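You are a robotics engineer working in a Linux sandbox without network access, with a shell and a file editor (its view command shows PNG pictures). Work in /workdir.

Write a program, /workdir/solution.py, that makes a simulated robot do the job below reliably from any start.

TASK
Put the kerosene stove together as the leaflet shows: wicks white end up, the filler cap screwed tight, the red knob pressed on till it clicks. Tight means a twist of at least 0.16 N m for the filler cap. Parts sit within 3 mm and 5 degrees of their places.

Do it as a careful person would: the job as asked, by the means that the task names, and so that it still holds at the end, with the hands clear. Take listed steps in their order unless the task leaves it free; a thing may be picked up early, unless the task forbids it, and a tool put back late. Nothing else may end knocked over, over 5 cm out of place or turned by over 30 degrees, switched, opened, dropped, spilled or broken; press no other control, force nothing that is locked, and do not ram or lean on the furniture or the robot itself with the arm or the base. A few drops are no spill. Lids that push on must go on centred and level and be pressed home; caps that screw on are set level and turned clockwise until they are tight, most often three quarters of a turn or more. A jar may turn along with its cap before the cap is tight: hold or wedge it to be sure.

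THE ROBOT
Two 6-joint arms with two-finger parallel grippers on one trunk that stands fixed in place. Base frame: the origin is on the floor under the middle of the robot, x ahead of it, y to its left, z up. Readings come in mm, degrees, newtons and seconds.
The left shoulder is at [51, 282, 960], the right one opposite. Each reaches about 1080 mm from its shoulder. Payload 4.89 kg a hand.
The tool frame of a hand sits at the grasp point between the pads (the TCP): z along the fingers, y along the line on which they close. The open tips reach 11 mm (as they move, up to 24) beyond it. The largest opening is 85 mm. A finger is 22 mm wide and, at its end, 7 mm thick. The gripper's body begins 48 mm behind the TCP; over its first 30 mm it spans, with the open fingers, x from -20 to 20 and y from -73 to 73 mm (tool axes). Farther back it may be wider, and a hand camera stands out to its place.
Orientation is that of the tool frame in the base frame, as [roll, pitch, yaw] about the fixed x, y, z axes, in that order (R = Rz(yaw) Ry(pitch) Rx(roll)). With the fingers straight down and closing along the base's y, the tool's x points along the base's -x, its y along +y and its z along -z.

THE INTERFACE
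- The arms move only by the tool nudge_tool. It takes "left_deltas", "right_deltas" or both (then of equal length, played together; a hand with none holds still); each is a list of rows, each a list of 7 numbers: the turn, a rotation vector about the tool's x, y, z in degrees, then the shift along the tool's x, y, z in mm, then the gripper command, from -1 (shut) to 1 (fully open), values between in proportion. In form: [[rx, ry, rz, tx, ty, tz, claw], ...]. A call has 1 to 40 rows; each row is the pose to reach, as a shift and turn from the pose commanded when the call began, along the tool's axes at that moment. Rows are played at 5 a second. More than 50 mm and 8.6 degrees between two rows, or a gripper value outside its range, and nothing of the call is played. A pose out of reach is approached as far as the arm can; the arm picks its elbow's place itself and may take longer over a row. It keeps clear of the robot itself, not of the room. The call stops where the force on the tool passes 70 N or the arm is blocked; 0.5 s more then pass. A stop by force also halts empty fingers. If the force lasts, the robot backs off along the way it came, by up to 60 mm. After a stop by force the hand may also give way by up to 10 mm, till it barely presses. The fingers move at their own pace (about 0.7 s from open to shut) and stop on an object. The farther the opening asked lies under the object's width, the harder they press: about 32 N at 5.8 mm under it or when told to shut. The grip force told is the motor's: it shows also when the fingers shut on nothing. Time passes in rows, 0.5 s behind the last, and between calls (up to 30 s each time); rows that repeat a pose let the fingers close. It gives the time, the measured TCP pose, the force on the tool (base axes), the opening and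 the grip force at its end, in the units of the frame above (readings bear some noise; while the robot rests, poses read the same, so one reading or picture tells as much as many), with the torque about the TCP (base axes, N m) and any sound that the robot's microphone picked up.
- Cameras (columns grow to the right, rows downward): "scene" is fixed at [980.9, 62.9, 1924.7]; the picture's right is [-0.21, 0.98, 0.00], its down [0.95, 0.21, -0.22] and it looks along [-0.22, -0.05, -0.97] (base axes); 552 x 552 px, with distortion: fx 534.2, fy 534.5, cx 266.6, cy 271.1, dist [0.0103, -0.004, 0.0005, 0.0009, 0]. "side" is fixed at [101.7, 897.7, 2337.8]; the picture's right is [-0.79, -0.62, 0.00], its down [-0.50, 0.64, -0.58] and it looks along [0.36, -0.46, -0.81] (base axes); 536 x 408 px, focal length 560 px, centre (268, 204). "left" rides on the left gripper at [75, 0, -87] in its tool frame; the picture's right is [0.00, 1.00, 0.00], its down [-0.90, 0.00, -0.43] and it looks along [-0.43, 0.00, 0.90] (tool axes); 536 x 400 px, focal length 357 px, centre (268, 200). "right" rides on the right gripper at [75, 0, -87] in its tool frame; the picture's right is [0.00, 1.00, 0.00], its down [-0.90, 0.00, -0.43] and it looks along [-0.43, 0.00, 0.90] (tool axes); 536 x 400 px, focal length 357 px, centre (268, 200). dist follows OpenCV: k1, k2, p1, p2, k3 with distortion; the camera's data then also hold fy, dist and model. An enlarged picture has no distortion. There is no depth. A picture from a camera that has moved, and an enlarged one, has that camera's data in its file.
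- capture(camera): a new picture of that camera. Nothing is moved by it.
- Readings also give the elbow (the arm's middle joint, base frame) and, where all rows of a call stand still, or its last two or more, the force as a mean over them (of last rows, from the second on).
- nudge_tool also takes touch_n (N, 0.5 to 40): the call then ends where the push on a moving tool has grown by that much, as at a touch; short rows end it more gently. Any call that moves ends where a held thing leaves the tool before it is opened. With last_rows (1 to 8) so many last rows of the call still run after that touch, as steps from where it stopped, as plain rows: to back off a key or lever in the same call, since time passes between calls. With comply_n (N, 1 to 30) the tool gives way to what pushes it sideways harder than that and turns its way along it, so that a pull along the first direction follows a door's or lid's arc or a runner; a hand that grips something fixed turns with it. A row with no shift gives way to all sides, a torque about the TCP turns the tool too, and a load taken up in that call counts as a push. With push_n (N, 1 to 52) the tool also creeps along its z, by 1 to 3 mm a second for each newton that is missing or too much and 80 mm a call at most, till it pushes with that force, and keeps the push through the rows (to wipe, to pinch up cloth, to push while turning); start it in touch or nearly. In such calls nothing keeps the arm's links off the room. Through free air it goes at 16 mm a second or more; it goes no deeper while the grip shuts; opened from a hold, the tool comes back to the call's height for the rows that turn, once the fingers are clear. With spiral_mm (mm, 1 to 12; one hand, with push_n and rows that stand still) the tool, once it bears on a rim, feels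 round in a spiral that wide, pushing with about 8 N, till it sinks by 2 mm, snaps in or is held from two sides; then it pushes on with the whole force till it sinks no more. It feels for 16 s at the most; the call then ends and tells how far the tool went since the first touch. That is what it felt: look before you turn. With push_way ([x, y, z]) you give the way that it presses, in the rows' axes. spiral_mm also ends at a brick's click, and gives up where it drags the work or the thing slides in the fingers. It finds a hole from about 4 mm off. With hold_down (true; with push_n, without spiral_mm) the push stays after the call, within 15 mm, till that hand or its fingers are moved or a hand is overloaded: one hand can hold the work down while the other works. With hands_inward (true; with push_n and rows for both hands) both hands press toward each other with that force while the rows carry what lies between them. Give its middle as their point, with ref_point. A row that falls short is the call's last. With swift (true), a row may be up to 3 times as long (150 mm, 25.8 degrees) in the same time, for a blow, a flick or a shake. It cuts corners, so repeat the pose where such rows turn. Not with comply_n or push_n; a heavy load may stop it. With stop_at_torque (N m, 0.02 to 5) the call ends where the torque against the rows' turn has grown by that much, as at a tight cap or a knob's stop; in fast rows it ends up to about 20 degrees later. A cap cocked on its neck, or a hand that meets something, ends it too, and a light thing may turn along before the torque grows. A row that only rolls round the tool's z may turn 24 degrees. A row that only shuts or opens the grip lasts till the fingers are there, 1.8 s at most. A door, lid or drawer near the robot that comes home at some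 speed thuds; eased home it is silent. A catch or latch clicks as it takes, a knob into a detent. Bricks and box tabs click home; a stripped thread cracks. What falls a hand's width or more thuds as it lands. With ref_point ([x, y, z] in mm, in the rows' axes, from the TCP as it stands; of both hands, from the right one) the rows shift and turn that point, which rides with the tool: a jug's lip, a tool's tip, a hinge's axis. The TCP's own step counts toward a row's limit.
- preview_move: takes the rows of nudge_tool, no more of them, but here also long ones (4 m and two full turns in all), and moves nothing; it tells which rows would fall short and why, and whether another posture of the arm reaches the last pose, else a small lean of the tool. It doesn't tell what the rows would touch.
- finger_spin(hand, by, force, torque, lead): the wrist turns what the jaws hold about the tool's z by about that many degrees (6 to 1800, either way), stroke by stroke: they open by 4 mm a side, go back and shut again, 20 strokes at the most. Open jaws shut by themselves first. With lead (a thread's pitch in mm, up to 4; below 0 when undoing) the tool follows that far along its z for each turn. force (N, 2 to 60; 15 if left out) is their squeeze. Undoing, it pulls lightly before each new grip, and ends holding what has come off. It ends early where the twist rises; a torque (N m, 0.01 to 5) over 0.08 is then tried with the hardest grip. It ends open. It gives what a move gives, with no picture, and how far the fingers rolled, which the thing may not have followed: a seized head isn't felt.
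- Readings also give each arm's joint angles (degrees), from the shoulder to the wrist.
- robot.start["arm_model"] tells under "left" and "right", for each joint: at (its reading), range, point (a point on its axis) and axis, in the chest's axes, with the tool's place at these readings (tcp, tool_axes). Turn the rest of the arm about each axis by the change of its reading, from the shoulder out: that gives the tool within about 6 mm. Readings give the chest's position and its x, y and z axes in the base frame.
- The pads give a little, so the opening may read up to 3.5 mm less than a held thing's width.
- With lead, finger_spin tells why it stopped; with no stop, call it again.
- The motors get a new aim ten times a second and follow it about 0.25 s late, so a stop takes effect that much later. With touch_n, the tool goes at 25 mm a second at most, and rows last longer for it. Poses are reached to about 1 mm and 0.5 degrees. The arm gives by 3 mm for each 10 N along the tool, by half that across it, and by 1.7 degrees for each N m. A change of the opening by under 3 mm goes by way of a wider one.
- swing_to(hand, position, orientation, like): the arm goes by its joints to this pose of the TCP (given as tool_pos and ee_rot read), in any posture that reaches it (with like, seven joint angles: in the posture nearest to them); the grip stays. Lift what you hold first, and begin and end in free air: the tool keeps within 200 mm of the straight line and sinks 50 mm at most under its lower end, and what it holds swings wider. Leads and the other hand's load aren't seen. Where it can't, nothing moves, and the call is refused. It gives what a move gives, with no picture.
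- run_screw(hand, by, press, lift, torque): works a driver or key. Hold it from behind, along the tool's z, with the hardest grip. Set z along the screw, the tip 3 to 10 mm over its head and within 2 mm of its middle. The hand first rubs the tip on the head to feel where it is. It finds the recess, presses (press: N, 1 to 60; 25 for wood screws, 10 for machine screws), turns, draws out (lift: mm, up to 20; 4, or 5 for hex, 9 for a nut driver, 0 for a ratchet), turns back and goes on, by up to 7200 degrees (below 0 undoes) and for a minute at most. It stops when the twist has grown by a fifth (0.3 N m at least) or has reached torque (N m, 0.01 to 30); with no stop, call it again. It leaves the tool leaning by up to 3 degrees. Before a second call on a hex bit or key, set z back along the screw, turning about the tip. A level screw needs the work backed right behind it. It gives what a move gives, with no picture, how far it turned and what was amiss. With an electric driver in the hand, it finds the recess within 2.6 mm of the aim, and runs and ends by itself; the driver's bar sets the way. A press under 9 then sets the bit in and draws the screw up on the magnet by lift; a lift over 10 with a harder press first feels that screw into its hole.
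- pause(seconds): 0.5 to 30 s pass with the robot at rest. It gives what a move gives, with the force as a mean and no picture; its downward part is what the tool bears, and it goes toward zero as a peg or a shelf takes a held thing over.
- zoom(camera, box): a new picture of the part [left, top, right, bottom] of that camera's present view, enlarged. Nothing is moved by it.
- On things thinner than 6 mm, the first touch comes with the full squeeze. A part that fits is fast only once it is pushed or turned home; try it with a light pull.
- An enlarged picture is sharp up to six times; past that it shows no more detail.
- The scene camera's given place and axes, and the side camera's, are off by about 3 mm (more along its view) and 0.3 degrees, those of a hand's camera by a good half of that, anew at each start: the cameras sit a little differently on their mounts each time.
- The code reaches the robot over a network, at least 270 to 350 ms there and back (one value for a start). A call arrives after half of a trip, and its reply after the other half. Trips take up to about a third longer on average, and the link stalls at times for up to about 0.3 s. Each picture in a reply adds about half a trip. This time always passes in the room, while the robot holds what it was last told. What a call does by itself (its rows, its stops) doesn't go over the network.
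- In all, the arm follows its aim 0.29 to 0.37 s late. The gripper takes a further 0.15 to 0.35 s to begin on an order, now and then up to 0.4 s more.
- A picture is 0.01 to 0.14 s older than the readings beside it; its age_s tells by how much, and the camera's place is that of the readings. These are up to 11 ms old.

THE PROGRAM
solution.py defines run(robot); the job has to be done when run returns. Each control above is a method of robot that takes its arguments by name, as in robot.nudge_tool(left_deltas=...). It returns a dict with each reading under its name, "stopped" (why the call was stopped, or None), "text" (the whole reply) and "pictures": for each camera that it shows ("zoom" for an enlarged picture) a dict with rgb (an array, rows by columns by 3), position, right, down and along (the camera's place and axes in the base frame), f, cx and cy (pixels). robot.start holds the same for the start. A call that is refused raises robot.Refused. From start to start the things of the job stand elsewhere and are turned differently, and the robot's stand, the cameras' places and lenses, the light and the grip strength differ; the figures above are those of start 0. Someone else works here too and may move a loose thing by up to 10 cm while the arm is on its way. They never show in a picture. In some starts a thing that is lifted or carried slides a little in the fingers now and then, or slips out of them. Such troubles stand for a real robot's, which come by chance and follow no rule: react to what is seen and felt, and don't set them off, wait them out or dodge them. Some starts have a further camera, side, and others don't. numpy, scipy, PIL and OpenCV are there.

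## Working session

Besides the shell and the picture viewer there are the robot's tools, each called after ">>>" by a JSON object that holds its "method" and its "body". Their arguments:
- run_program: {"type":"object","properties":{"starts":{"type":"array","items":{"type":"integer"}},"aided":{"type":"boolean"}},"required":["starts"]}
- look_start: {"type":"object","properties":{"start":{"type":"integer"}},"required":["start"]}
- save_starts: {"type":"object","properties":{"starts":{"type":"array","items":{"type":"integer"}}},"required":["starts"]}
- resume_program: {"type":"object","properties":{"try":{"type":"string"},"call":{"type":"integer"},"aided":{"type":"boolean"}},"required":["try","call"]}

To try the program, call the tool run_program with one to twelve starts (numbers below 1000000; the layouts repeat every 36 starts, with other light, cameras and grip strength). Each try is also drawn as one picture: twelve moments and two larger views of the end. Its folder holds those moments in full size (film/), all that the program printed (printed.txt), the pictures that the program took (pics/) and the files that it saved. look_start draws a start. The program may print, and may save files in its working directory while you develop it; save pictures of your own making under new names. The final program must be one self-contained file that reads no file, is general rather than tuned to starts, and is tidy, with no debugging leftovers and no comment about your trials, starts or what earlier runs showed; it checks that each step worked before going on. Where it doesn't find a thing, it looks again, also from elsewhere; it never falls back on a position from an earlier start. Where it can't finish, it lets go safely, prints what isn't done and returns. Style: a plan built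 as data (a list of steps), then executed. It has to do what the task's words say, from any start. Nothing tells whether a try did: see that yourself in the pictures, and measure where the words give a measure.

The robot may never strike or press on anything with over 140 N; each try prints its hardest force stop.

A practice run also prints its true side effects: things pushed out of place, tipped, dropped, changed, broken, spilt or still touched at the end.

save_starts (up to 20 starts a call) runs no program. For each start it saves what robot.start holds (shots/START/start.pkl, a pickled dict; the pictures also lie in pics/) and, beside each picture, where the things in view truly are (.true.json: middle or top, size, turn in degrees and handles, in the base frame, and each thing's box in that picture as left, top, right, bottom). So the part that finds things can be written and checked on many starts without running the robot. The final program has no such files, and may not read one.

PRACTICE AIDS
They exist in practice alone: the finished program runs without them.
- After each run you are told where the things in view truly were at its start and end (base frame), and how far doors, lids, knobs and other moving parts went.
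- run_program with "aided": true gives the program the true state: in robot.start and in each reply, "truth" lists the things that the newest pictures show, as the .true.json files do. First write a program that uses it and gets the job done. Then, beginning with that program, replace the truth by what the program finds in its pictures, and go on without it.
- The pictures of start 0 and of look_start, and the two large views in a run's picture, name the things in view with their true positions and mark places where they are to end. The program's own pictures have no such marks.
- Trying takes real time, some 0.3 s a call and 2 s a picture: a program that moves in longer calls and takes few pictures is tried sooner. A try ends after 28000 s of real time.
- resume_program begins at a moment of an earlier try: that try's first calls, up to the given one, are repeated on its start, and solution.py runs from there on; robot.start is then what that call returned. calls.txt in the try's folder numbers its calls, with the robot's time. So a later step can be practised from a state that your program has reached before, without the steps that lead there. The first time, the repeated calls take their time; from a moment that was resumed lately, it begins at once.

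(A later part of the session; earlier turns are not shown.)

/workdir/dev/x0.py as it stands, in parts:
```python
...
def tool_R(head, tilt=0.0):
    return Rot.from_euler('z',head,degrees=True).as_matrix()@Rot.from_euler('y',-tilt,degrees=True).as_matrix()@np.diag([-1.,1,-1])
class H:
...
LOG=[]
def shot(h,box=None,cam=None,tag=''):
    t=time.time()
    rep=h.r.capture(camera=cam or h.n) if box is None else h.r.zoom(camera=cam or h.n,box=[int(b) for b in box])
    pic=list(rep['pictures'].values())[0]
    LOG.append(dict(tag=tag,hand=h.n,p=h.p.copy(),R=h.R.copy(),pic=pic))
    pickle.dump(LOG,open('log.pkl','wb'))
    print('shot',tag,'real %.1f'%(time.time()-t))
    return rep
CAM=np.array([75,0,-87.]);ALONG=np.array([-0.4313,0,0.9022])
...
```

View /workdir/pics/a.png

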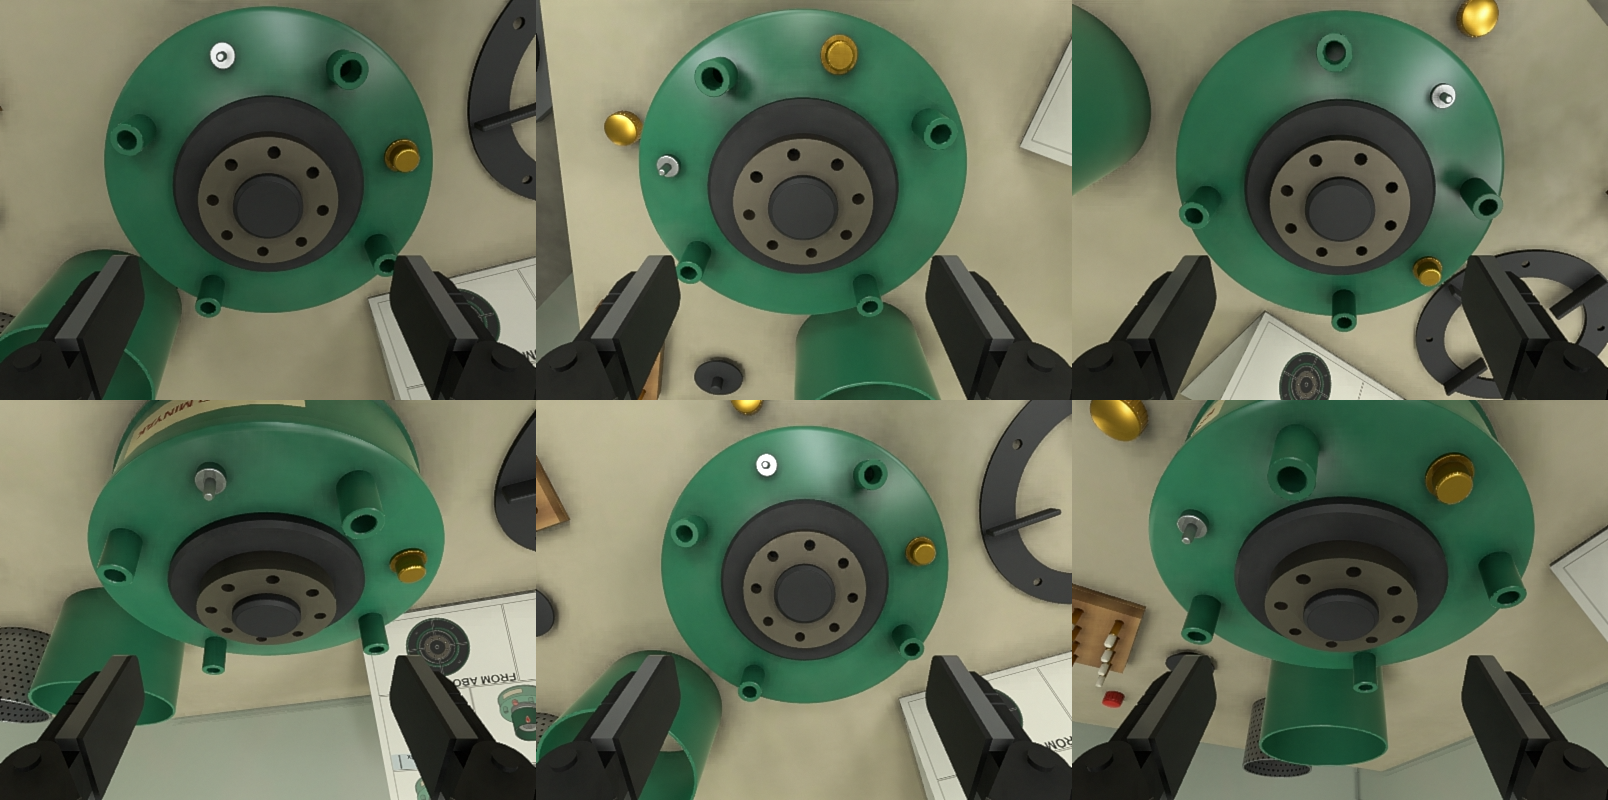

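```bash
cd /workdir; cat > dev/meas.py <<'E'
import numpy as np, cv2, pickle
from scipy.spatial.transform import Rotation as Rot
from scipy.optimize import least_squares
from scipy.ndimage import map_coordinates, gaussian_filter
OFF=0.5
class View:
    def __init__(s,pic):
        s.rgb=pic['rgb'];s.p=np.array(pic['position'],float);A=np.array([pic['right'],pic['down'],pic['along']]).T
        u,_,vt=np.linalg.svd(A);s.A=u@vt;s.f=pic['f'];s.c=np.array([pic['cx'],pic['cy']])-OFF
        s.img=gaussian_filter(np.sqrt(s.rgb.astype('f4')+4)*16,(0.7,0.7,0))
    def pose(s,he):
        return s.p+s.A@he[:3], s.A@Rot.from_rotvec(he[3:6],degrees=True).as_matrix()
    def proj(s,P,he):
        p,A=s.pose(he);Q=(P-p)@A
        return s.c+s.f*(1+(he[6] if len(he)>6 else 0))*Q[...,:2]/Q[...,2:]
    def back(s,uv,z,he):
        p,A=s.pose(he);d=A@np.array([*((np.array(uv)-s.c)/s.f),1]);return p+d*(z-p[2])/d[2]
    def sample(s,uv):
        return np.stack([map_coordinates(s.img[...,k],[uv[...,1],uv[...,0]],order=1,mode='nearest') for k in range(3)],-1)
def circ(c,r,n=48):
    a=np.arange(n)*2*np.pi/n
    return np.array(c)+r*np.stack([np.cos(a),np.sin(a),0*a],-1)
def edges(v,uv,nrm,w,thr=3):
    t=np.arange(-w-1,w+1.01,0.25)
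    S=v.sample(uv[:,None]+t[None,:,None]*nrm[:,None])
    G=np.linalg.norm(S[:,4:]-S[:,:-4],axis=-1);t=t[2:-2]
    k=G[:,1:-1].argmax(1)+1;i=np.arange(len(k))
    a,b,c=G[i,k-1],G[i,k],G[i,k+1]
    ok=(b>=a)&(b>=c)&(b>thr)&(uv[:,0]>w)&(uv[:,1]>w)&(uv[:,0]<v.rgb.shape[1]-w)&(uv[:,1]<v.rgb.shape[0]-w)
    off=t[k]+0.25*0.5*(a-c)/np.minimum(a-2*b+c,-1e-6)
    return uv+off[:,None]*nrm,ok
def fit(views,model,par,free,widths,draw=None,verbose=True):
    par=dict(par)
    def he(p): return np.array([p.get(k,0) for k in('hx','hy','hz','ha','hb','hc','hf')])
    for w in widths:
        obs=[]
        for v in views:
            C=model(par,v);UV=[v.proj(c,he(par)) for c in C]
            N=[np.gradient(u,axis=0)[:,::-1]*[1,-1] for u in UV]
            uv=np.vstack(UV);N=np.vstack(N);N/=np.linalg.norm(N,axis=1,keepdims=True)
            sc=v.f/np.linalg.norm(np.vstack(C).mean(0)-v.p)
            e,ok=edges(v,uv,N,max(1.5,w*sc));obs.append((e,N,ok))
        def res(x,sep=False):
            p={**par,**dict(zip(free,x))}
            r=[((v.proj(np.vstack(model(p,v)),he(p))-e)*N).sum(1)[ok] for v,(e,N,ok) in zip(views,obs)]
            return r if sep else np.concatenate(r)
        o=least_squares(res,[par.get(k,0.) for k in free],loss='cauchy',f_scale=0.3 if w<1.1 else 1,max_nfev=25,x_scale='jac')
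        par.update(zip(free,o.x))
    if verbose:
        print({k:round(float(par[k]),3) for k in free});print('med res',[round(float(np.median(np.abs(r))),2) for r in res(o.x,True)])
    if draw:
        ims=[]
        for v in views:
            im=cv2.resize(v.rgb,None,fx=2,fy=2,interpolation=cv2.INTER_CUBIC)
            for u in v.proj(np.vstack(model(par,v)),he(par)): cv2.circle(im,tuple(np.round((u+0.5)*2-0.5).astype(int)),1,(255,0,255),-1)
            ims.append(im)
        par['ims']=ims
    return par
def save(ims,name,cols=2,scale=1):
    ims=list(ims)
    while len(ims)%cols: ims.append(ims[0]*0)
    W=np.vstack([np.hstack(ims[i:i+cols]) for i in range(0,len(ims),cols)])
    cv2.imwrite(name,cv2.resize(W,None,fx=scale,fy=scale,interpolation=cv2.INTER_AREA)[...,::-1])
E
cat > dev/m1.py <<'E'
from meas import *
import meas
log=pickle.load(open('../runs/004_start0/log.pkl','rb'))
for l in log[::2]:
    v=View(l['pic']);print((l['R'].T@(v.p-l['p'])).round(2),(l['R'].T@v.A)[:,2].round(4))
V=[View(l['pic']) for l in log]
he=np.zeros(6)
def tri(obs):
    A=np.zeros((3,3));b=np.zeros(3)
    for i,uv in obs:
        v=V[i];d=v.A@np.array([*((np.array(uv)-v.c)/v.f),1]);d/=np.linalg.norm(d);M=np.eye(3)-np.outer(d,d);A+=M;b+=M@v.p
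    return np.linalg.solve(A,b).round(1)
print('boss',tri([(0,(268,207)),(2,(267,208)),(4,(268,209)),(6,(266,218))]))
print('hole',tri([(0,(274,152)),(6,(273,179)),(2,(213,214))]))
print('sock',tri([(0,(350,70)),(6,(364,121)),(2,(176,77))]))
print('sock',tri([(0,(126,137)),(6,(115,174)),(2,(152,272))]))
print('neck',tri([(0,(406,159)),(6,(412,173)),(2,(303,53))]))
print('spin',tri([(0,(221,57)),(6,(209,99)),(2,(125,172))]))
E
cd dev; python3 m1.py
```

```text
[ 74.06  -0.94 -87.56] [-0.4311  0.0016  0.9023]
[ 73.78   0.52 -87.4 ] [-4.296e-01  7.000e-04  9.030e-01]
[ 75.04  -1.77 -87.47] [-4.304e-01  5.000e-04  9.026e-01]
[ 73.77  -0.79 -86.59] [-0.4313  0.0017  0.9022]
[ 73.74  -0.76 -87.49] [-4.314e-01  3.000e-04  9.022e-01]
[ 73.98   0.41 -86.54] [-4.304e-01  3.000e-04  9.026e-01]
boss [841.8  44.1 845. ]
hole [803.6  55.8 852.9]
sock [774.1 120.2 844.2]
sock [765.3 -23.2 845.3]
neck [846.7 144.9 829.1]
spin [741.9  50.4 835.5]
```

```bash
cd /workdir/dev; cat > m2.py <<'E'
from meas import *
log=pickle.load(open('../runs/004_start0/log.pkl','rb'))
V=[View(l['pic']) for l in log]
for i,v in enumerate(V): v.i=i//2
def pol(p,r,a,z): a=np.radians(p['yaw']+a);return [p['x']+r*np.cos(a),p['y']+r*np.sin(a),z]
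def model(p,v):
    d=np.array([p.get(f'd{k}{v.i}',0) for k in 'xyz'])
    C=[circ(pol(p,p['Rh'],p['ah']+45*k,p['zp']),p['rh'],16) for k in range(8)]
    C+=[circ(pol(p,0,0,p['zp']),p['rp'],64),circ(pol(p,0,0,p['zb']),p['rb']),circ(pol(p,0,0,p['zd']),p['rd'],64)]
    C+=[circ(pol(p,p['Rs'],45+90*k,p['zs']),p['rs'],24) for k in range(4)]
    return [c-d for c in C]
par=dict(x=841,y=45,yaw=-93+270,Rh=37,ah=0,zp=840,rh=4.5,rp=48,zb=848,rb=24,zd=822,rd=70,Rs=100,zs=845,rs=6.5)
p=fit(V,model,par,list(par),[5,3,2],draw=1)
save([p['ims'][i] for i in (0,1,6,7)],'../pics/a.png',2,0.8)
E
python3 m2.py
```

```text
{'x': 842.063, 'y': 43.882, 'yaw': 176.685, 'Rh': 37.413, 'ah': 0.734, 'zp': 841.147, 'rh': 12.113, 'rp': 49.069, 'zb': 845.788, 'rb': 24.644, 'zd': 822.972, 'rd': 71.285, 'Rs': 101.705, 'zs': 845.596, 'rs': 6.108}
med res [0.31, 0.69, 0.5, 0.83, 0.52, 0.93, 0.38, 0.54, 0.34, 0.71, 0.6, 1.07]
```

View /workdir/pics/a.png

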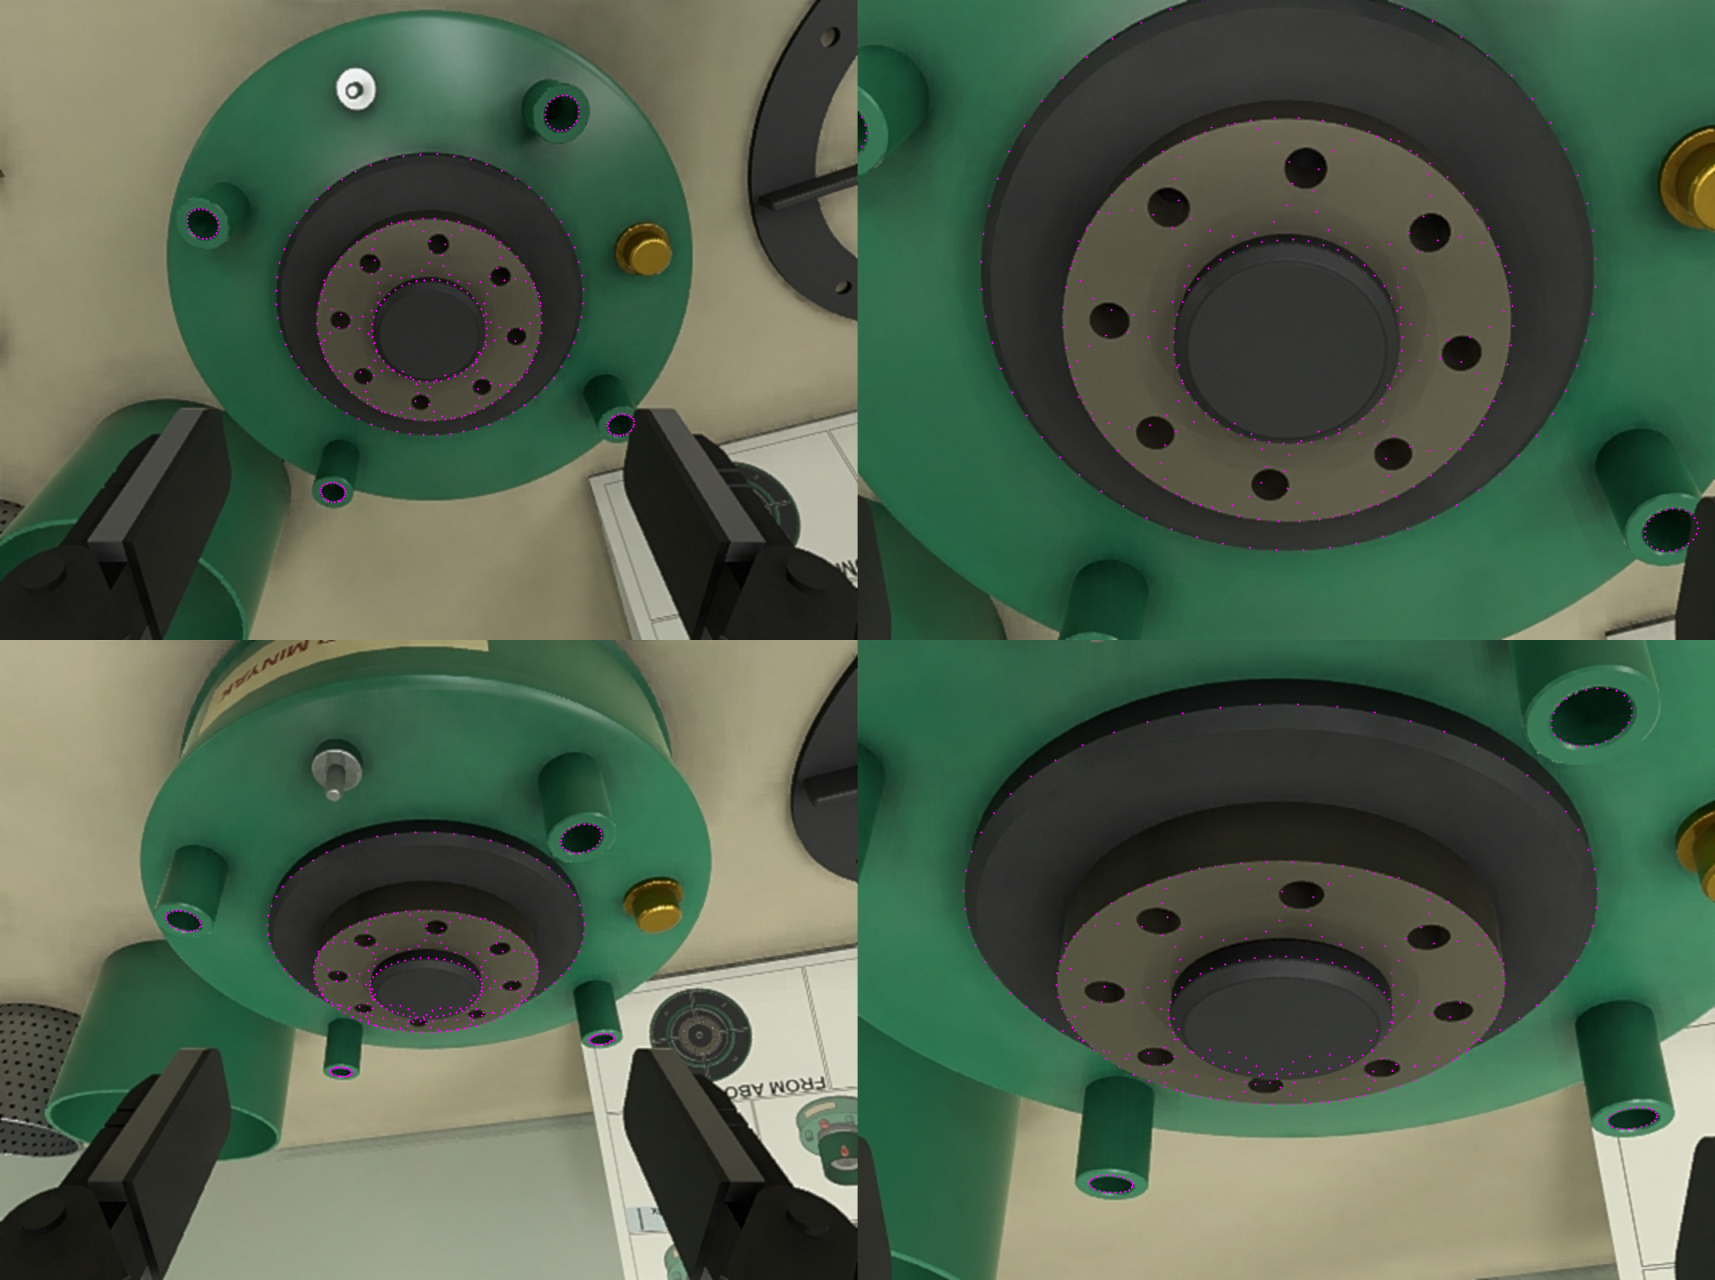

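```bash
cd /workdir/dev; cat > m2.py <<'E'
from meas import *
import meas,sys
meas.OFF=float(sys.argv[1])
log=pickle.load(open('../runs/004_start0/log.pkl','rb'))
V=[View(l['pic']) for l in log]
for i,v in enumerate(V): v.i=i//2
def pol(p,r,a,z): a=np.radians(p['yaw']+a);return [p['x']+r*np.cos(a),p['y']+r*np.sin(a),z]
def model(p,v):
    d=np.array([p.get(f'd{k}{v.i}',0) for k in 'xyz'])
    C=[circ(pol(p,p['Rh'],p['ah']+45*k,p['zp']),p['rh'],16) for k in range(8)]
    C+=[circ(pol(p,0,0,p['zp']),p['rp'],64)]
    C+=[circ(pol(p,p['Rs'],45+90*k,p['zs']),p['rs'],24) for k in range(4)]
    return [c-d for c in C]
par=dict(x=842,y=44,yaw=-93+270,Rh=38,ah=22.5,zp=841,rh=4.3,rp=49,Rs=101.7,zs=845.6,rs=6.2)
p=fit(V,model,par,list(par),[2,1])
HE=['hx','hy','hz','ha','hb','hc']
p=fit(V,model,p,list(par)+HE,[1,1,.7])
p=fit(V,model,p,list(par)+HE+['hf'],[.7])
p['hf']=0
p=fit(V,model,p,list(par)+HE[3:]+[f'd{k}{i}' for i in range(1,6) for k in 'xyz'],[.7])
E
python3 m2.py 0.5; python3 m2.py 0
```

```text
{'x': 842.259, 'y': 43.824, 'yaw': 176.687, 'Rh': 38.888, 'ah': 22.516, 'zp': 840.938, 'rh': 4.201, 'rp': 49.174, 'Rs': 101.852, 'zs': 845.442, 'rs': 6.113}
med res [0.24, 0.57, 0.58, 0.94, 0.46, 0.85, 0.2, 0.25, 0.26, 0.47, 0.48, 0.83]
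{'x': 842.081, 'y': 44.29, 'yaw': 176.656, 'Rh': 39.292, 'ah': 22.495, 'zp': 840.451, 'rh': 4.298, 'rp': 49.628, 'Rs': 102.83, 'zs': 845.048, 'rs': 6.194, 'hx': 0.763, 'hy': -0.001, 'hz': -2.753, 'ha': 0.133, 'hb': -0.071, 'hc': 0.02}
med res [0.21, 0.46, 0.2, 0.17, 0.25, 0.15, 0.23, 0.31, 0.19, 0.16, 0.22, 0.26]
{'x': 842.074, 'y': 44.297, 'yaw': 176.649, 'Rh': 39.481, 'ah': 22.505, 'zp': 840.57, 'rh': 4.319, 'rp': 49.865, 'Rs': 103.255, 'zs': 845.279, 'rs': 6.224, 'hx': 0.711, 'hy': 0.021, 'hz': -2.16, 'ha': 0.134, 'hb': -0.059, 'hc': 0.021, 'hf': -0.007}
med res [0.2, 0.46, 0.21, 0.18, 0.25, 0.15, 0.24, 0.27, 0.2, 0.15, 0.22, 0.28]
{'x': 2696.048, 'y': -646.399, 'yaw': 176.805, 'Rh': 724.103, 'ah': 22.5, 'zp': -3120.916, 'rh': 79.421, 'rp': 914.443, 'Rs': 1895.231, 'zs': -3036.57, 'rs': 113.444, 'ha': 0.067, 'hb': 0.012, 'hc': -0.109, 'dx1': 1502.13, 'dy1': 1258.05, 'dz1': 5.687, 'dx2': 328.298, 'dy2': -1967.792, 'dz2': -6.504, 'dx3': -1696.784, 'dy3': 598.512, 'dz3': -1563.011, 'dx4': 339.773, 'dy4': -140.913, 'dz4': 825.133, 'dx5': 235.954, 'dy5': 2140.387, 'dz5': -1476.837}
med res [0.21, 0.15, 0.2, 0.13, 0.22, 0.12, 0.21, 0.18, 0.19, 0.14, 0.19, 0.17]
{'x': 842.128, 'y': 43.619, 'yaw': 176.653, 'Rh': 38.899, 'ah': 22.559, 'zp': 840.654, 'rh': 4.195, 'rp': 49.169, 'Rs': 101.878, 'zs': 845.157, 'rs': 6.143}
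med res [0.33, 0.46, 0.88, 1.1, 0.49, 1.15, 0.21, 0.34, 0.18, 0.39, 0.72, 0.82]
{'x': 842.079, 'y': 44.278, 'yaw': 176.652, 'Rh': 39.293, 'ah': 22.496, 'zp': 840.425, 'rh': 4.306, 'rp': 49.615, 'Rs': 102.864, 'zs': 844.939, 'rs': 6.194, 'hx': 0.819, 'hy': 0.063, 'hz': -2.727, 'ha': 0.103, 'hb': -0.037, 'hc': 0.023}
med res [0.32, 0.41, 0.26, 0.16, 0.29, 0.16, 0.22, 0.43, 0.24, 0.18, 0.25, 0.25]
{'x': 842.072, 'y': 44.286, 'yaw': 176.642, 'Rh': 39.445, 'ah': 22.498, 'zp': 840.528, 'rh': 4.323, 'rp': 49.808, 'Rs': 103.207, 'zs': 845.132, 'rs': 6.222, 'hx': 0.814, 'hy': 0.081, 'hz': -2.342, 'ha': 0.103, 'hb': -0.036, 'hc': 0.029, 'hf': -0.006}
med res [0.31, 0.41, 0.24, 0.17, 0.29, 0.17, 0.22, 0.4, 0.24, 0.17, 0.25, 0.26]
{'x': 4049.751, 'y': -1150.546, 'yaw': 176.81, 'Rh': 1225.099, 'ah': 22.501, 'zp': -6017.077, 'rh': 134.707, 'rp': 1546.667, 'Rs': 3207.209, 'zs': -5876.257, 'rs': 192.565, 'ha': 0.034, 'hb': 0.059, 'hc': -0.109, 'dx1': 2598.54, 'dy1': 2177.757, 'dz1': 12.497, 'dx2': 567.544, 'dy2': -3404.971, 'dz2': -9.47, 'dx3': -2939.34, 'dy3': 1036.737, 'dz3': -2703.416, 'dx4': 587.933, 'dy4': -243.783, 'dz4': 1430.461, 'dx5': 406.664, 'dy5': 3706.599, 'dz5': -2554.034}
med res [0.24, 0.15, 0.25, 0.15, 0.29, 0.12, 0.28, 0.16, 0.23, 0.16, 0.27, 0.19]
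```

```bash
cd /workdir; python3 - <<'E'
import pickle,numpy as np
from scipy.spatial.transform import Rotation as Rot
for h in('left','right'):
    o=[];a=[]
    for s in range(20):
        d=pickle.load(open(f'shots/{s}/start.pkl','rb'));c=d['pictures'][h]
        R=Rot.from_euler('xyz',d[h+'_ee_rot'],degrees=True).as_matrix()
        t2=np.array(d['arm_model'][h]['tcp'])+[0,0,960]
        o.append(np.r_[R.T@(np.array(c['position'])-d[h+'_tool_pos']),R.T@(np.array(c['position'])-t2),t2-d[h+'_tool_pos']]);a.append(R.T@c['along'])
    print(h,np.mean(o,0).round(2),np.std(o,0).round(2),np.mean(a,0).round(5),np.std(a,0).round(5))
E
cat > dev/e2.py <<'E'
MOUNT=np.array([74.5,0,-86.7])
class C(H):
    def __init__(s,robot,name):
        s.r=robot;s.n=name;s.gap=85;s.p=np.array(robot.start[name+'_tool_pos']);s.R=tool_R(0)
    def up(s,rep):
        s.rep=rep;s.mp=np.array(rep[s.n+'_tool_pos']);s.mR=Rot.from_euler('xyz',rep[s.n+'_ee_rot'],degrees=True).as_matrix()
    def go(s,p=None,R=None,gap=None,**kw):
        p=s.p if p is None else np.array(p,float);R=s.R if R is None else R
        rep=H.go(s,p,R,gap,say=False,**kw);s.p,s.R=p,R
        print(s.n,p.round(),'read-cmd',(s.mp-p).round(2),Rot.from_matrix(s.mR@R.T).as_rotvec(degrees=True).round(2),rep['stopped'])
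        return rep
def look(h,P,dist,head,tilt,tag,zs=(1,2)):
    R=tool_R(head,tilt);p=np.array(P)-R@(CAM+ALONG*dist)
    h.go(p,R,hold=2)
    for z in zs:
        rep=shot(h,[268-268/z,200-200/z,268+268/z,200+200/z] if z>1 else None,tag=tag)
    c=LOG[-1]['pic'];A=np.array([c['right'],c['down'],c['along']]).T
    N=np.array([[0,1,0],[-0.90223,0,-0.43125],[-0.43125,0,0.90223]]).T
    u,_,vt=np.linalg.svd(A@N.T);Rc=u@vt
    print('    cam-cmd',(np.array(c['position'])-Rc@MOUNT-p).round(2),Rot.from_matrix(Rc@R.T).as_rotvec(degrees=True).round(2))
def run(robot):
    L=C(robot,'left');Rh=C(robot,'right')
    T=np.array([841,45,840.])
    for hd,tl,d in ((-90,0,230),(50,0,230),(-20,30,230),(-20,0,400),(-60,25,200),(-20,10,180)):
        look(L,T,d,hd,tl,'tankL')
    L.go([700,200,1000],tool_R(0))
    for hd,tl in ((-60,0),(30,10),(-10,25)): look(L,[692,48,750],230,hd,tl,'cap',(5,))
    L.go([650,300,1050],tool_R(0))
    for hd,tl in ((-60,0),(60,0),(0,25)): look(L,[672,365,860],250,hd,tl,'post',(1,3))
    for hd,tl in ((-60,0),(60,0),(0,25)): look(L,[885,335,750],300,hd,tl,'ring',(1,))
    L.go([600,350,1050],tool_R(0))
    for hd,tl,d in ((90,10,230),(-30,10,230),(30,30,230),(30,10,400)):
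        look(Rh,T,d,hd,tl,'tankR')
    for hd,tl in ((70,15),(0,15),(30,35)): look(Rh,[742,50,830],200,hd,tl,'spindle',(5,))
    for hd,tl in ((70,15),(0,15),(30,35)): look(Rh,[846,145,825],220,hd,tl,'neck',(5,))
    Rh.go([650,-200,1000],tool_R(0))
    for hd,tl in ((-60,0),(60,0),(0,35)): look(Rh,[675,-235,775],230,hd,tl,'wick',(2,5))
    for hd,tl in ((-60,0),(60,0),(0,35)): look(Rh,[700,-420,750],220,hd,tl,'knob',(1,5))
    for hd,tl in ((-60,0),(60,0),(0,35)): look(Rh,[784,-260,750],250,hd,tl,'spreader',(4,))
    for hd,tl in ((-60,0),(60,0),(0,35)): look(Rh,[788,-356,790],250,hd,tl,'inner',(2,))
    for hd,tl in ((-40,15),(40,15),(0,35)): look(Rh,[955,-352,800],280,hd,tl,'outer',(2,))
    for hd,tl in ((-30,15),(50,15),(0,35)): look(Rh,[948,-183,810],280,hd,tl,'shield',(1,))
E
cat dev/x0.py dev/e2.py | sed "s/^    print('shot'.*//" > solution.py
```

```text
left [ 7.528e+01  6.000e-02 -8.743e+01  7.529e+01  2.000e-02 -8.746e+01
  1.000e-02  4.000e-02 -2.000e-02] [1.17 1.03 0.18 1.16 1.03 0.14 0.12 0.07 0.09] [-4.3056e-01 -8.0000e-05  9.0256e-01] [0.00111 0.00075 0.00053]
right [ 7.513e+01 -4.000e-02 -8.590e+01  7.516e+01 -1.000e-02 -8.590e+01
  2.000e-02 -3.000e-02  0.000e+00] [0.36 0.31 0.18 0.33 0.3  0.22 0.1  0.1  0.12] [-4.3059e-01  8.0000e-05  9.0255e-01] [0.00109 0.00072 0.00052]
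```

>>> {"method": "run_program", "body": {"starts": [0], "aided": true}}

```text
start 0: the program ran to its end; ended at 186 s after 109 calls; force stops 0; side effects: none; picture: runs/005_start0/film.png
truly, at the start (base frame, mm): stove tank middle [841.0, 45.0, 794.0], turned -93.0 degrees; wick middle [658.0, -181.0, 766.0], turned -93.0 degrees; wick middle [657.0, -217.0, 766.0], turned -93.0 degrees; wick middle [655.0, -253.0, 766.0], turned -93.0 degrees; wick middle [653.0, -288.0, 766.0], turned -93.0 degrees; wick middle [696.0, -182.0, 766.0], turned -93.0 degrees; wick middle [695.0, -218.0, 766.0], turned -93.0 degrees; wick middle [693.0, -254.0, 766.0], turned -93.0 degrees; wick middle [691.0, -290.0, 766.0], turned -93.0 degrees; inner chimney middle [788.0, -356.0, 777.0], turned 46.0 degrees; outer chimney middle [955.0, -352.0, 787.0], turned -153.0 degrees; heat shield middle [948.0, -183.0, 795.0], turned -88.0 degrees; flame spreader middle [784.0, -260.0, 753.0], turned -93.0 degrees; stove post middle [674.0, 434.0, 818.0], turned -93.0 degrees; stove post middle [672.0, 388.0, 818.0], turned -93.0 degrees; stove post middle [670.0, 342.0, 818.0], turned -93.0 degrees
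truly, at the end (base frame, mm): stove tank middle [841.0, 45.0, 794.0], turned -93.0 degrees; wick middle [658.0, -181.0, 766.0], turned -93.0 degrees; wick middle [696.0, -182.0, 766.0], turned -93.0 degrees; inner chimney middle [788.0, -356.0, 777.0], turned 46.0 degrees; outer chimney middle [955.0, -352.0, 787.0], turned -153.0 degrees; heat shield middle [948.0, -183.0, 795.0], turned -88.0 degrees; flame spreader middle [784.0, -260.0, 753.0], turned -93.0 degrees; stove post middle [674.0, 434.0, 818.0], turned -93.0 degrees; stove post middle [672.0, 388.0, 818.0], turned -93.0 degrees; stove post middle [670.0, 342.0, 818.0], turned -93.0 degrees; stove post middle [668.0, 296.0, 818.0], turned -93.0 degrees; pan support middle [873.0, 346.0, 751.0], turned -90.0 degrees; filler cap middle [677.0, 50.0, 748.0], turned -88.0 degrees; wick knob middle [702.0, -430.0, 749.0], turned -15.0 degrees; wick block middle [675.0, -235.0, 748.0], turned -93.0 degrees; post block middle [671.0, 365.0, 755.0], turned -93.0 degrees
2] [-0.19  0.   -0.21] None
    cam-cmd [ 0.17  0.36 -1.28] [-0.19  0.05 -0.21]
right [ 650. -200. 1000.] read-cmd [-2.4  0.3 -2.2] [ 0.2 -0.1  0. ] None
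right [ 663. -214.  896.] read-cmd [ 1.2  -0.56 -0.31] [ 0.15 -0.26  0.2 ] None
    cam-cmd [ 1.29  0.32 -1.19] [ 0.23 -0.25  0.23]
right [ 663. -256.  896.] read-cmd [ 0.2   0.36 -0.11] [-0.14 -0.04  0.  ] None
    cam-cmd [ 0.61 -0.01 -0.89] [-0.18 -0.03 -0.01]
right [ 586. -235.  860.] read-cmd [0.84 0.4  0.17] [ 0.08 -0.2  -0.04] None
    cam-cmd [ 0.58  0.34 -1.02] [ 0.14 -0.16  0.04]
right [ 690. -403.  861.] read-cmd [ 0.94 -0.02  0.72] [ 0.05 -0.09 -0.  ] None
    cam-cmd [ 1.02  0.78 -0.05] [ 0.11 -0.09  0.08]
right [ 690. -437.  861.] read-cmd [ 0.24 -0.48  0.02] [ 0.09 -0.05  0.  ] None
    cam-cmd [ 0.41 -1.26 -0.76] [ 0.08 -0.05 -0.04]
right [ 620. -420.  830.] read-cmd [ 0.43 -0.8   1.08] [ 0.25 -0.2   0.07] None
    cam-cmd [ 0.08 -0.61 -0.25] [ 0.24 -0.19  0.09]
right [ 768. -232.  889.] read-cmd [ 0.31 -1.23  0.35] [-0.1   0.17 -0.2 ] None
    cam-cmd [ 0.47 -0.56 -0.33] [-0.    0.14 -0.17]
right [ 768. -288.  889.] read-cmd [ 0.31 -0.57  0.15] [0.05 0.09 0.  ] None
    cam-cmd [ 0.36 -0.82 -0.67] [ 0.03  0.08 -0.01]
right [ 678. -260.  845.] read-cmd [ 0.16 -0.4   0.13] [0.08 0.1  0.06] None
    cam-cmd [-0.04 -0.39 -1.07] [0.11 0.11 0.08]
right [ 772. -328.  929.] read-cmd [ 0.31 -0.33 -0.55] [-0.22 -0.01 -0.  ] None
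    cam-cmd [ 0.43  0.01 -1.2 ] [-0.19 -0.05  0.08]
right [ 772. -384.  929.] read-cmd [ 0.41 -0.67  0.15] [0.1  0.17 0.  ] None
    cam-cmd [ 0.71 -0.88 -0.83] [0.1  0.14 0.03]
right [ 682. -356.  885.] read-cmd [-0.64  0.1  -0.17] [0.08 0.   0.26] None
    cam-cmd [-1.19  0.01 -1.27] [0.08 0.01 0.24]
right [ 888. -296.  948.] read-cmd [ 1.4   1.93 -0.13] [-0.06 -0.08 -0.  ] None
    cam-cmd [ 1.1   1.56 -0.88] [-0.06 -0.12  0.05]
right [ 888. -408.  948.] read-cmd [0.1  0.57 0.27] [-0.08 -0.2   0.15] None
    cam-cmd [ 0.07  0.04 -0.74] [-0.1  -0.2   0.16]
right [ 823. -352.  909.] read-cmd [-0.12  0.3   0.38] [ 0.25 -0.   -0.03] None
    cam-cmd [-0.37  0.38 -0.74] [0.23 0.02 0.03]
right [ 873. -139.  958.] read-cmd [ 1.3   2.07 -0.13] [-0.05 -0.09 -0.  ] None
    cam-cmd [ 0.99  2.37 -1.  ] [ 0.03 -0.08  0.05]
right [ 892. -250.  958.] read-cmd [-0.03 -1.   -0.03] [-0.11 -0.29 -0.08] None
    cam-cmd [-0.09 -1.22 -1.11] [-0.14 -0.24 -0.07]
right [ 816. -183.  919.] read-cmd [-0.12 -0.1  -0.22] [ 0.33 -0.1   0.03] None
    cam-cmd [-0.31 -0.34 -1.4 ] [ 0.31 -0.11  0.06]
```

```bash
cd /workdir; cat > dev/m3.py <<'E'
import numpy as np,pickle,re
from scipy.spatial.transform import Rotation as Rot
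log=pickle.load(open('runs/005_start0/log.pkl','rb'))
lines=open('runs/005_start0/printed.txt').read().split('\n')
num=lambda s:np.array([float(x) for x in s.split()])
rec=[]
for a,b in zip(lines,lines[1:]):
    if 'cam-cmd' in b:
        A=re.findall(r'\[(.*?)\]',a);B=re.findall(r'\[(.*?)\]',b)
        rec.append((a.split()[0],num(A[1]),num(A[2]),num(B[0]),num(B[1])))
P=[];
for l in log:
    if not P or not np.allclose(P[-1]['p'],l['p']):P.append(l)
print(len(P),len(rec))
for h in('left','right'):
    I=[i for i in range(len(P)) if P[i]['hand']==h and np.linalg.norm(rec[i][1])<5]
    M=np.vstack([np.hstack([P[i]['R'],np.eye(3)]) for i in I]);y=np.hstack([rec[i][3]-rec[i][1] for i in I])
    for MM in (M[:,:3],M):
        x=np.linalg.lstsq(MM,y,rcond=None)[0];print(h,x.round(2),(y-MM@x).reshape(-1,3).std(0).round(2))
    print('rot diff',np.std([rec[i][4]-rec[i][2] for i in I],0).round(3),'read-cmd',np.mean([rec[i][1] for i in I],0).round(2),np.std([rec[i][1] for i in I],0).round(2),np.std([rec[i][2] for i in I],0).round(2))
E
python3 dev/m3.py; head -12 runs/005_start0/printed.txt
python3 - <<'E'
import pickle,cv2,numpy as np
log=pickle.load(open('/workdir/runs/005_start0/log.pkl','rb'))
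print([(i,l['tag']) for i,l in enumerate(log)])
E
```

```text
43 43
left [-0.21 -0.5  -0.49] [0.51 0.58 0.17]
left [ 0.68  0.05 -0.39  1.01 -1.06  0.3 ] [0.15 0.2  0.12]
rot diff [0.064 0.037 0.035] read-cmd [-0.4  -0.19 -0.08] [0.42 0.41 0.45] [0.12 0.12 0.12]
right [ 0.65 -0.07  0.8 ] [0.35 0.25 0.15]
right [ 0.58 -0.04 -0.44  0.4   0.04 -1.22] [0.17 0.25 0.15]
rot diff [0.043 0.031 0.034] read-cmd [0.1  0.05 0.08] [0.77 0.8  0.39] [0.16 0.12 0.11]
left [841.  69. 961.] read-cmd [-1.2  -1.2   0.59] [0.2 0.1 0. ] None
    cam-cmd [-0.09 -1.41  1.36] [0.26 0.08 0.1 ]
left [825.  26. 961.] read-cmd [-0.45  0.04 -0.01] [ 0.05  0.22 -0.2 ] None
    cam-cmd [ 0.21 -1.73  0.77] [-0.04  0.23 -0.22]
left [765.  73. 932.] read-cmd [-0.59 -0.18  0.14] [ 0. -0. -0.] None
    cam-cmd [-0.36 -0.83  0.53] [ 0.04 -0.03  0.06]
left [ 749.   78. 1114.] read-cmd [-0.26 -0.55 -0.58] [-0.03 -0.09 -0.  ] None
    cam-cmd [ 0.24 -1.61  0.09] [-0.02 -0.05  0.04]
left [816.  88. 920.] read-cmd [-0.55 -0.44  0.77] [-0.05  0.08 -0.04] None
    cam-cmd [ 0.32 -0.82  1.44] [0.02 0.01 0.  ]
left [826.  50. 914.] read-cmd [-0.96 -0.27  0.31] [ 0.07  0.19 -0.1 ] None
    cam-cmd [-0.61 -0.99  0.72] [ 0.06  0.14 -0.11]
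[(0, 'tankL'), (1, 'tankL'), (2, 'tankL'), (3, 'tankL'), (4, 'tankL'), (5, 'tankL'), (6, 'tankL'), (7, 'tankL'), (8, 'tankL'), (9, 'tankL'), (10, 'tankL'), (11, 'tankL'), (12, 'cap'), (13, 'cap'), (14, 'cap'), (15, 'post'), (16, 'post'), (17, 'post'), (18, 'post'), (19, 'post'), (20, 'post'), (21, 'ring'), (22, 'ring'), (23, 'ring'), (24, 'tankR'), (25, 'tankR'), (26, 'tankR'), (27, 'tankR'), (28, 'tankR'), (29, 'tankR'), (30, 'tankR'), (31, 'tankR'), (32, 'spindle'), (33, 'spindle'), (34, 'spindle'), (35, 'neck'), (36, 'neck'), (37, 'neck'), (38, 'wick'), (39, 'wick'), (40, 'wick'), (41, 'wick'), (42, 'wick'), (43, 'wick'), (44, 'knob'), (45, 'knob'), (46, 'knob'), (47, 'knob'), (48, 'knob'), (49, 'knob'), (50, 'spreader'), (51, 'spreader'), (52, 'spreader'), (53, 'inner'), (54, 'inner'), (55, 'inner'), (56, 'outer'), (57, 'outer'), (58, 'outer'), (59, 'shield'), (60, 'shield'), (61, 'shield')]
```

```bash
cd /workdir/dev; python3 - <<'E'
from meas import *
log=pickle.load(open('../runs/005_start0/log.pkl','rb'))
save([log[i]['pic']['rgb'] for i in (14,20,23,34,37,43,49,52,55,58,61,42)],'../pics/a.png',4,0.9)
E
cd ..; cat runs/005_start0/pics/*.true.json 2>/dev/null | head -c 300
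```

```text
(no output)
```

View /workdir/pics/a.png

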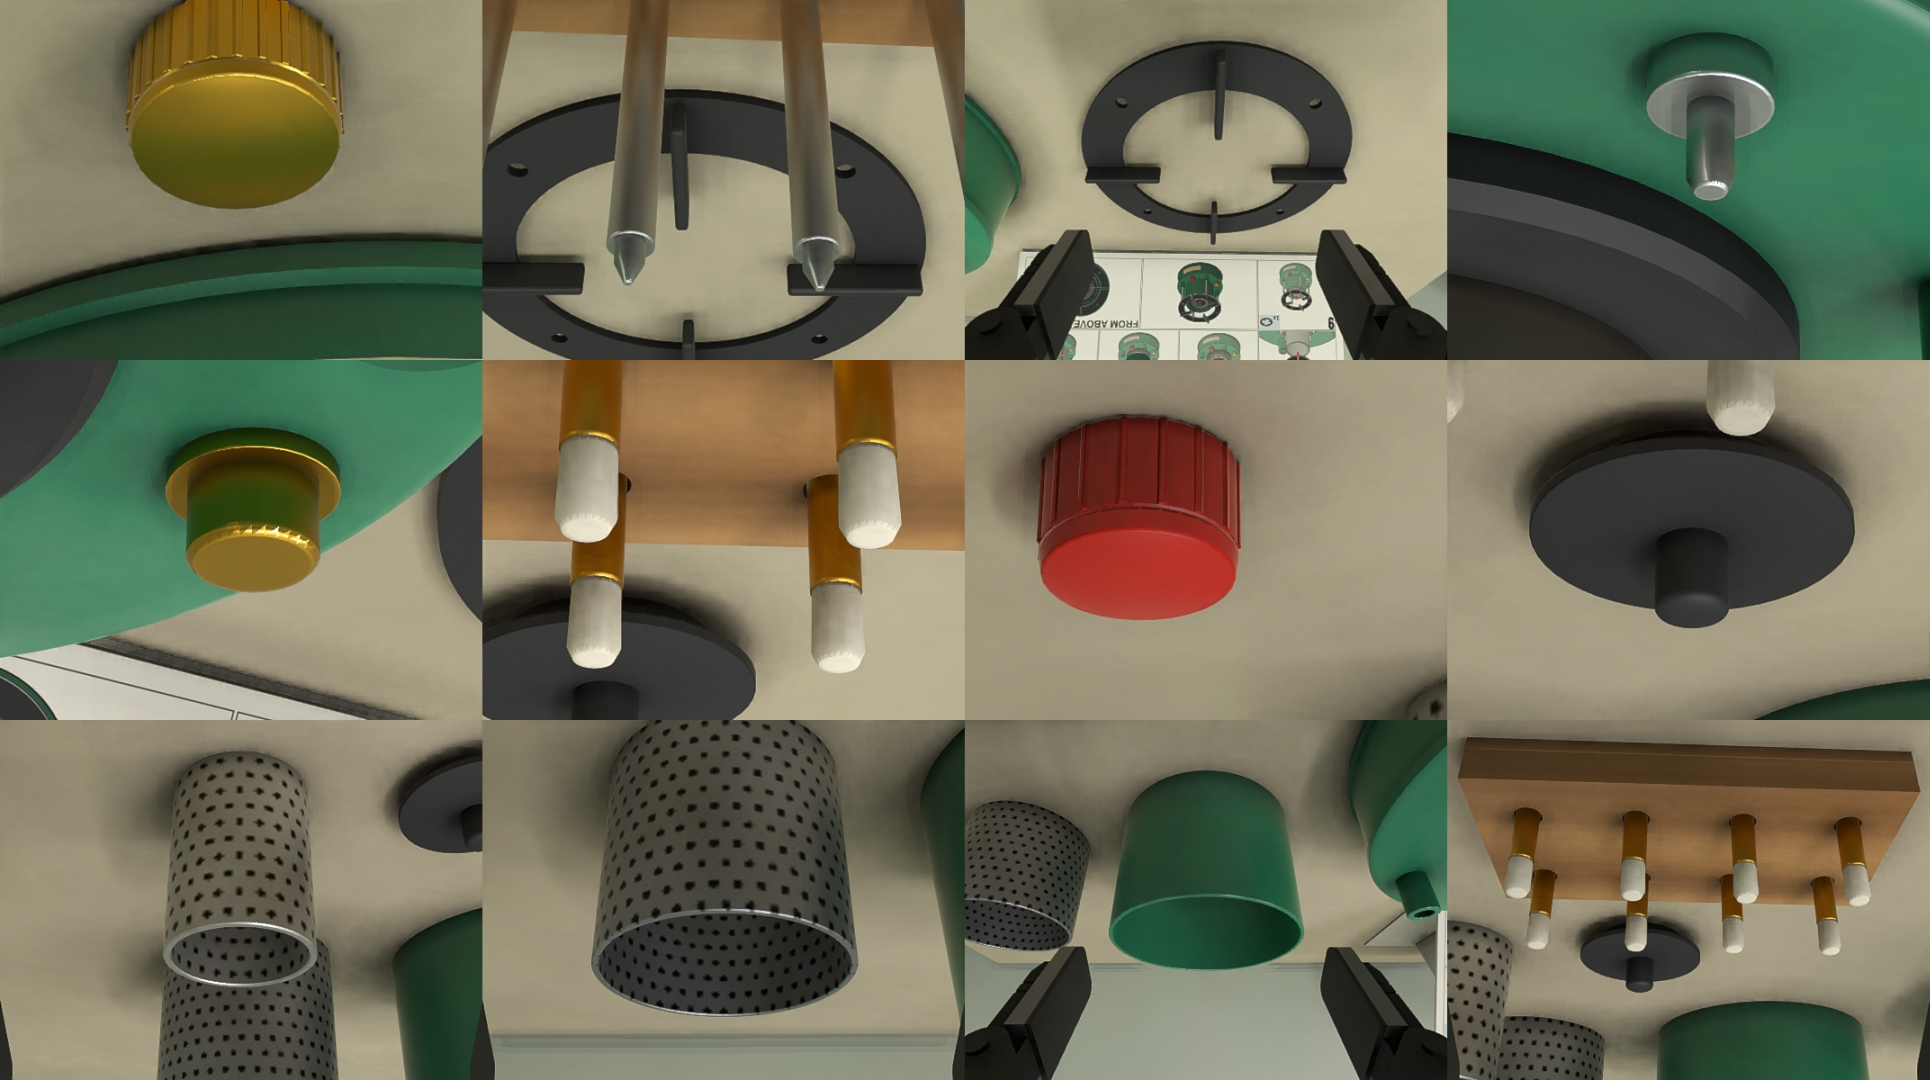

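```bash
cd /workdir/dev; cat > m4.py <<'E'
from meas import *
log=pickle.load(open('../runs/005_start0/log.pkl','rb'))
B={'left':np.array([1.01,-1.06,.3]),'right':np.array([.4,.04,-1.22])}
def views(tag):
    V=[]
    for l in log:
        if l['tag']==tag: v=View(l['pic']);v.p-=B[l['hand']];V.append(v)
    return V
def pol(p,r,a,z): a=np.radians(p['yaw']+a);return [p['x']+r*np.cos(a),p['y']+r*np.sin(a),z]
def model(p,v):
    C=[circ(pol(p,p['Rh'],22.5+45*k,p['zp']),p['rh'],16) for k in range(8)]
    C+=[circ(pol(p,0,0,p['zp']),p['rp'],64)]
    C+=[circ(pol(p,p['Rs'],45+90*k,p['zs']),p['rs'],24) for k in range(4)]
    return C
HE=['hx','hy','hz','ha','hb','hc']
if __name__=='__main__':
    out={}
    for t in('tankL','tankR'):
        par=dict(x=841,y=45,yaw=176.7,Rh=39,zp=841,rh=4.3,rp=49,Rs=102,zs=845.6,rs=6.2)
        p=fit(views(t),model,par,['x','y'],[3,2],verbose=False)
        p=fit(views(t),model,p,list(par)+HE,[2,1,.7]);out[t]=p
    pickle.dump(out,open('he.pkl','wb'))
E
python3 m4.py
```

```text
{'x': 841.069, 'y': 45.16, 'yaw': 176.751, 'Rh': 39.023, 'zp': 840.266, 'rh': 4.284, 'rp': 49.276, 'Rs': 102.171, 'zs': 844.811, 'rs': 6.152, 'hx': 0.411, 'hy': 0.044, 'hz': -0.96, 'ha': 0.119, 'hb': -0.029, 'hc': -0.055}
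med res [0.19, 0.19, 0.24, 0.14, 0.2, 0.21, 0.26, 0.17, 0.25, 0.41, 0.18, 0.31]
{'x': 841.093, 'y': 45.355, 'yaw': 176.796, 'Rh': 38.999, 'zp': 840.434, 'rh': 4.297, 'rp': 49.218, 'Rs': 102.014, 'zs': 845.036, 'rs': 6.155, 'hx': 0.092, 'hy': 1.868, 'hz': 3.95, 'ha': 0.123, 'hb': -0.126, 'hc': -0.203}
med res [0.25, 0.18, 0.19, 0.21, 0.24, 0.22, 0.27, 0.16]
```

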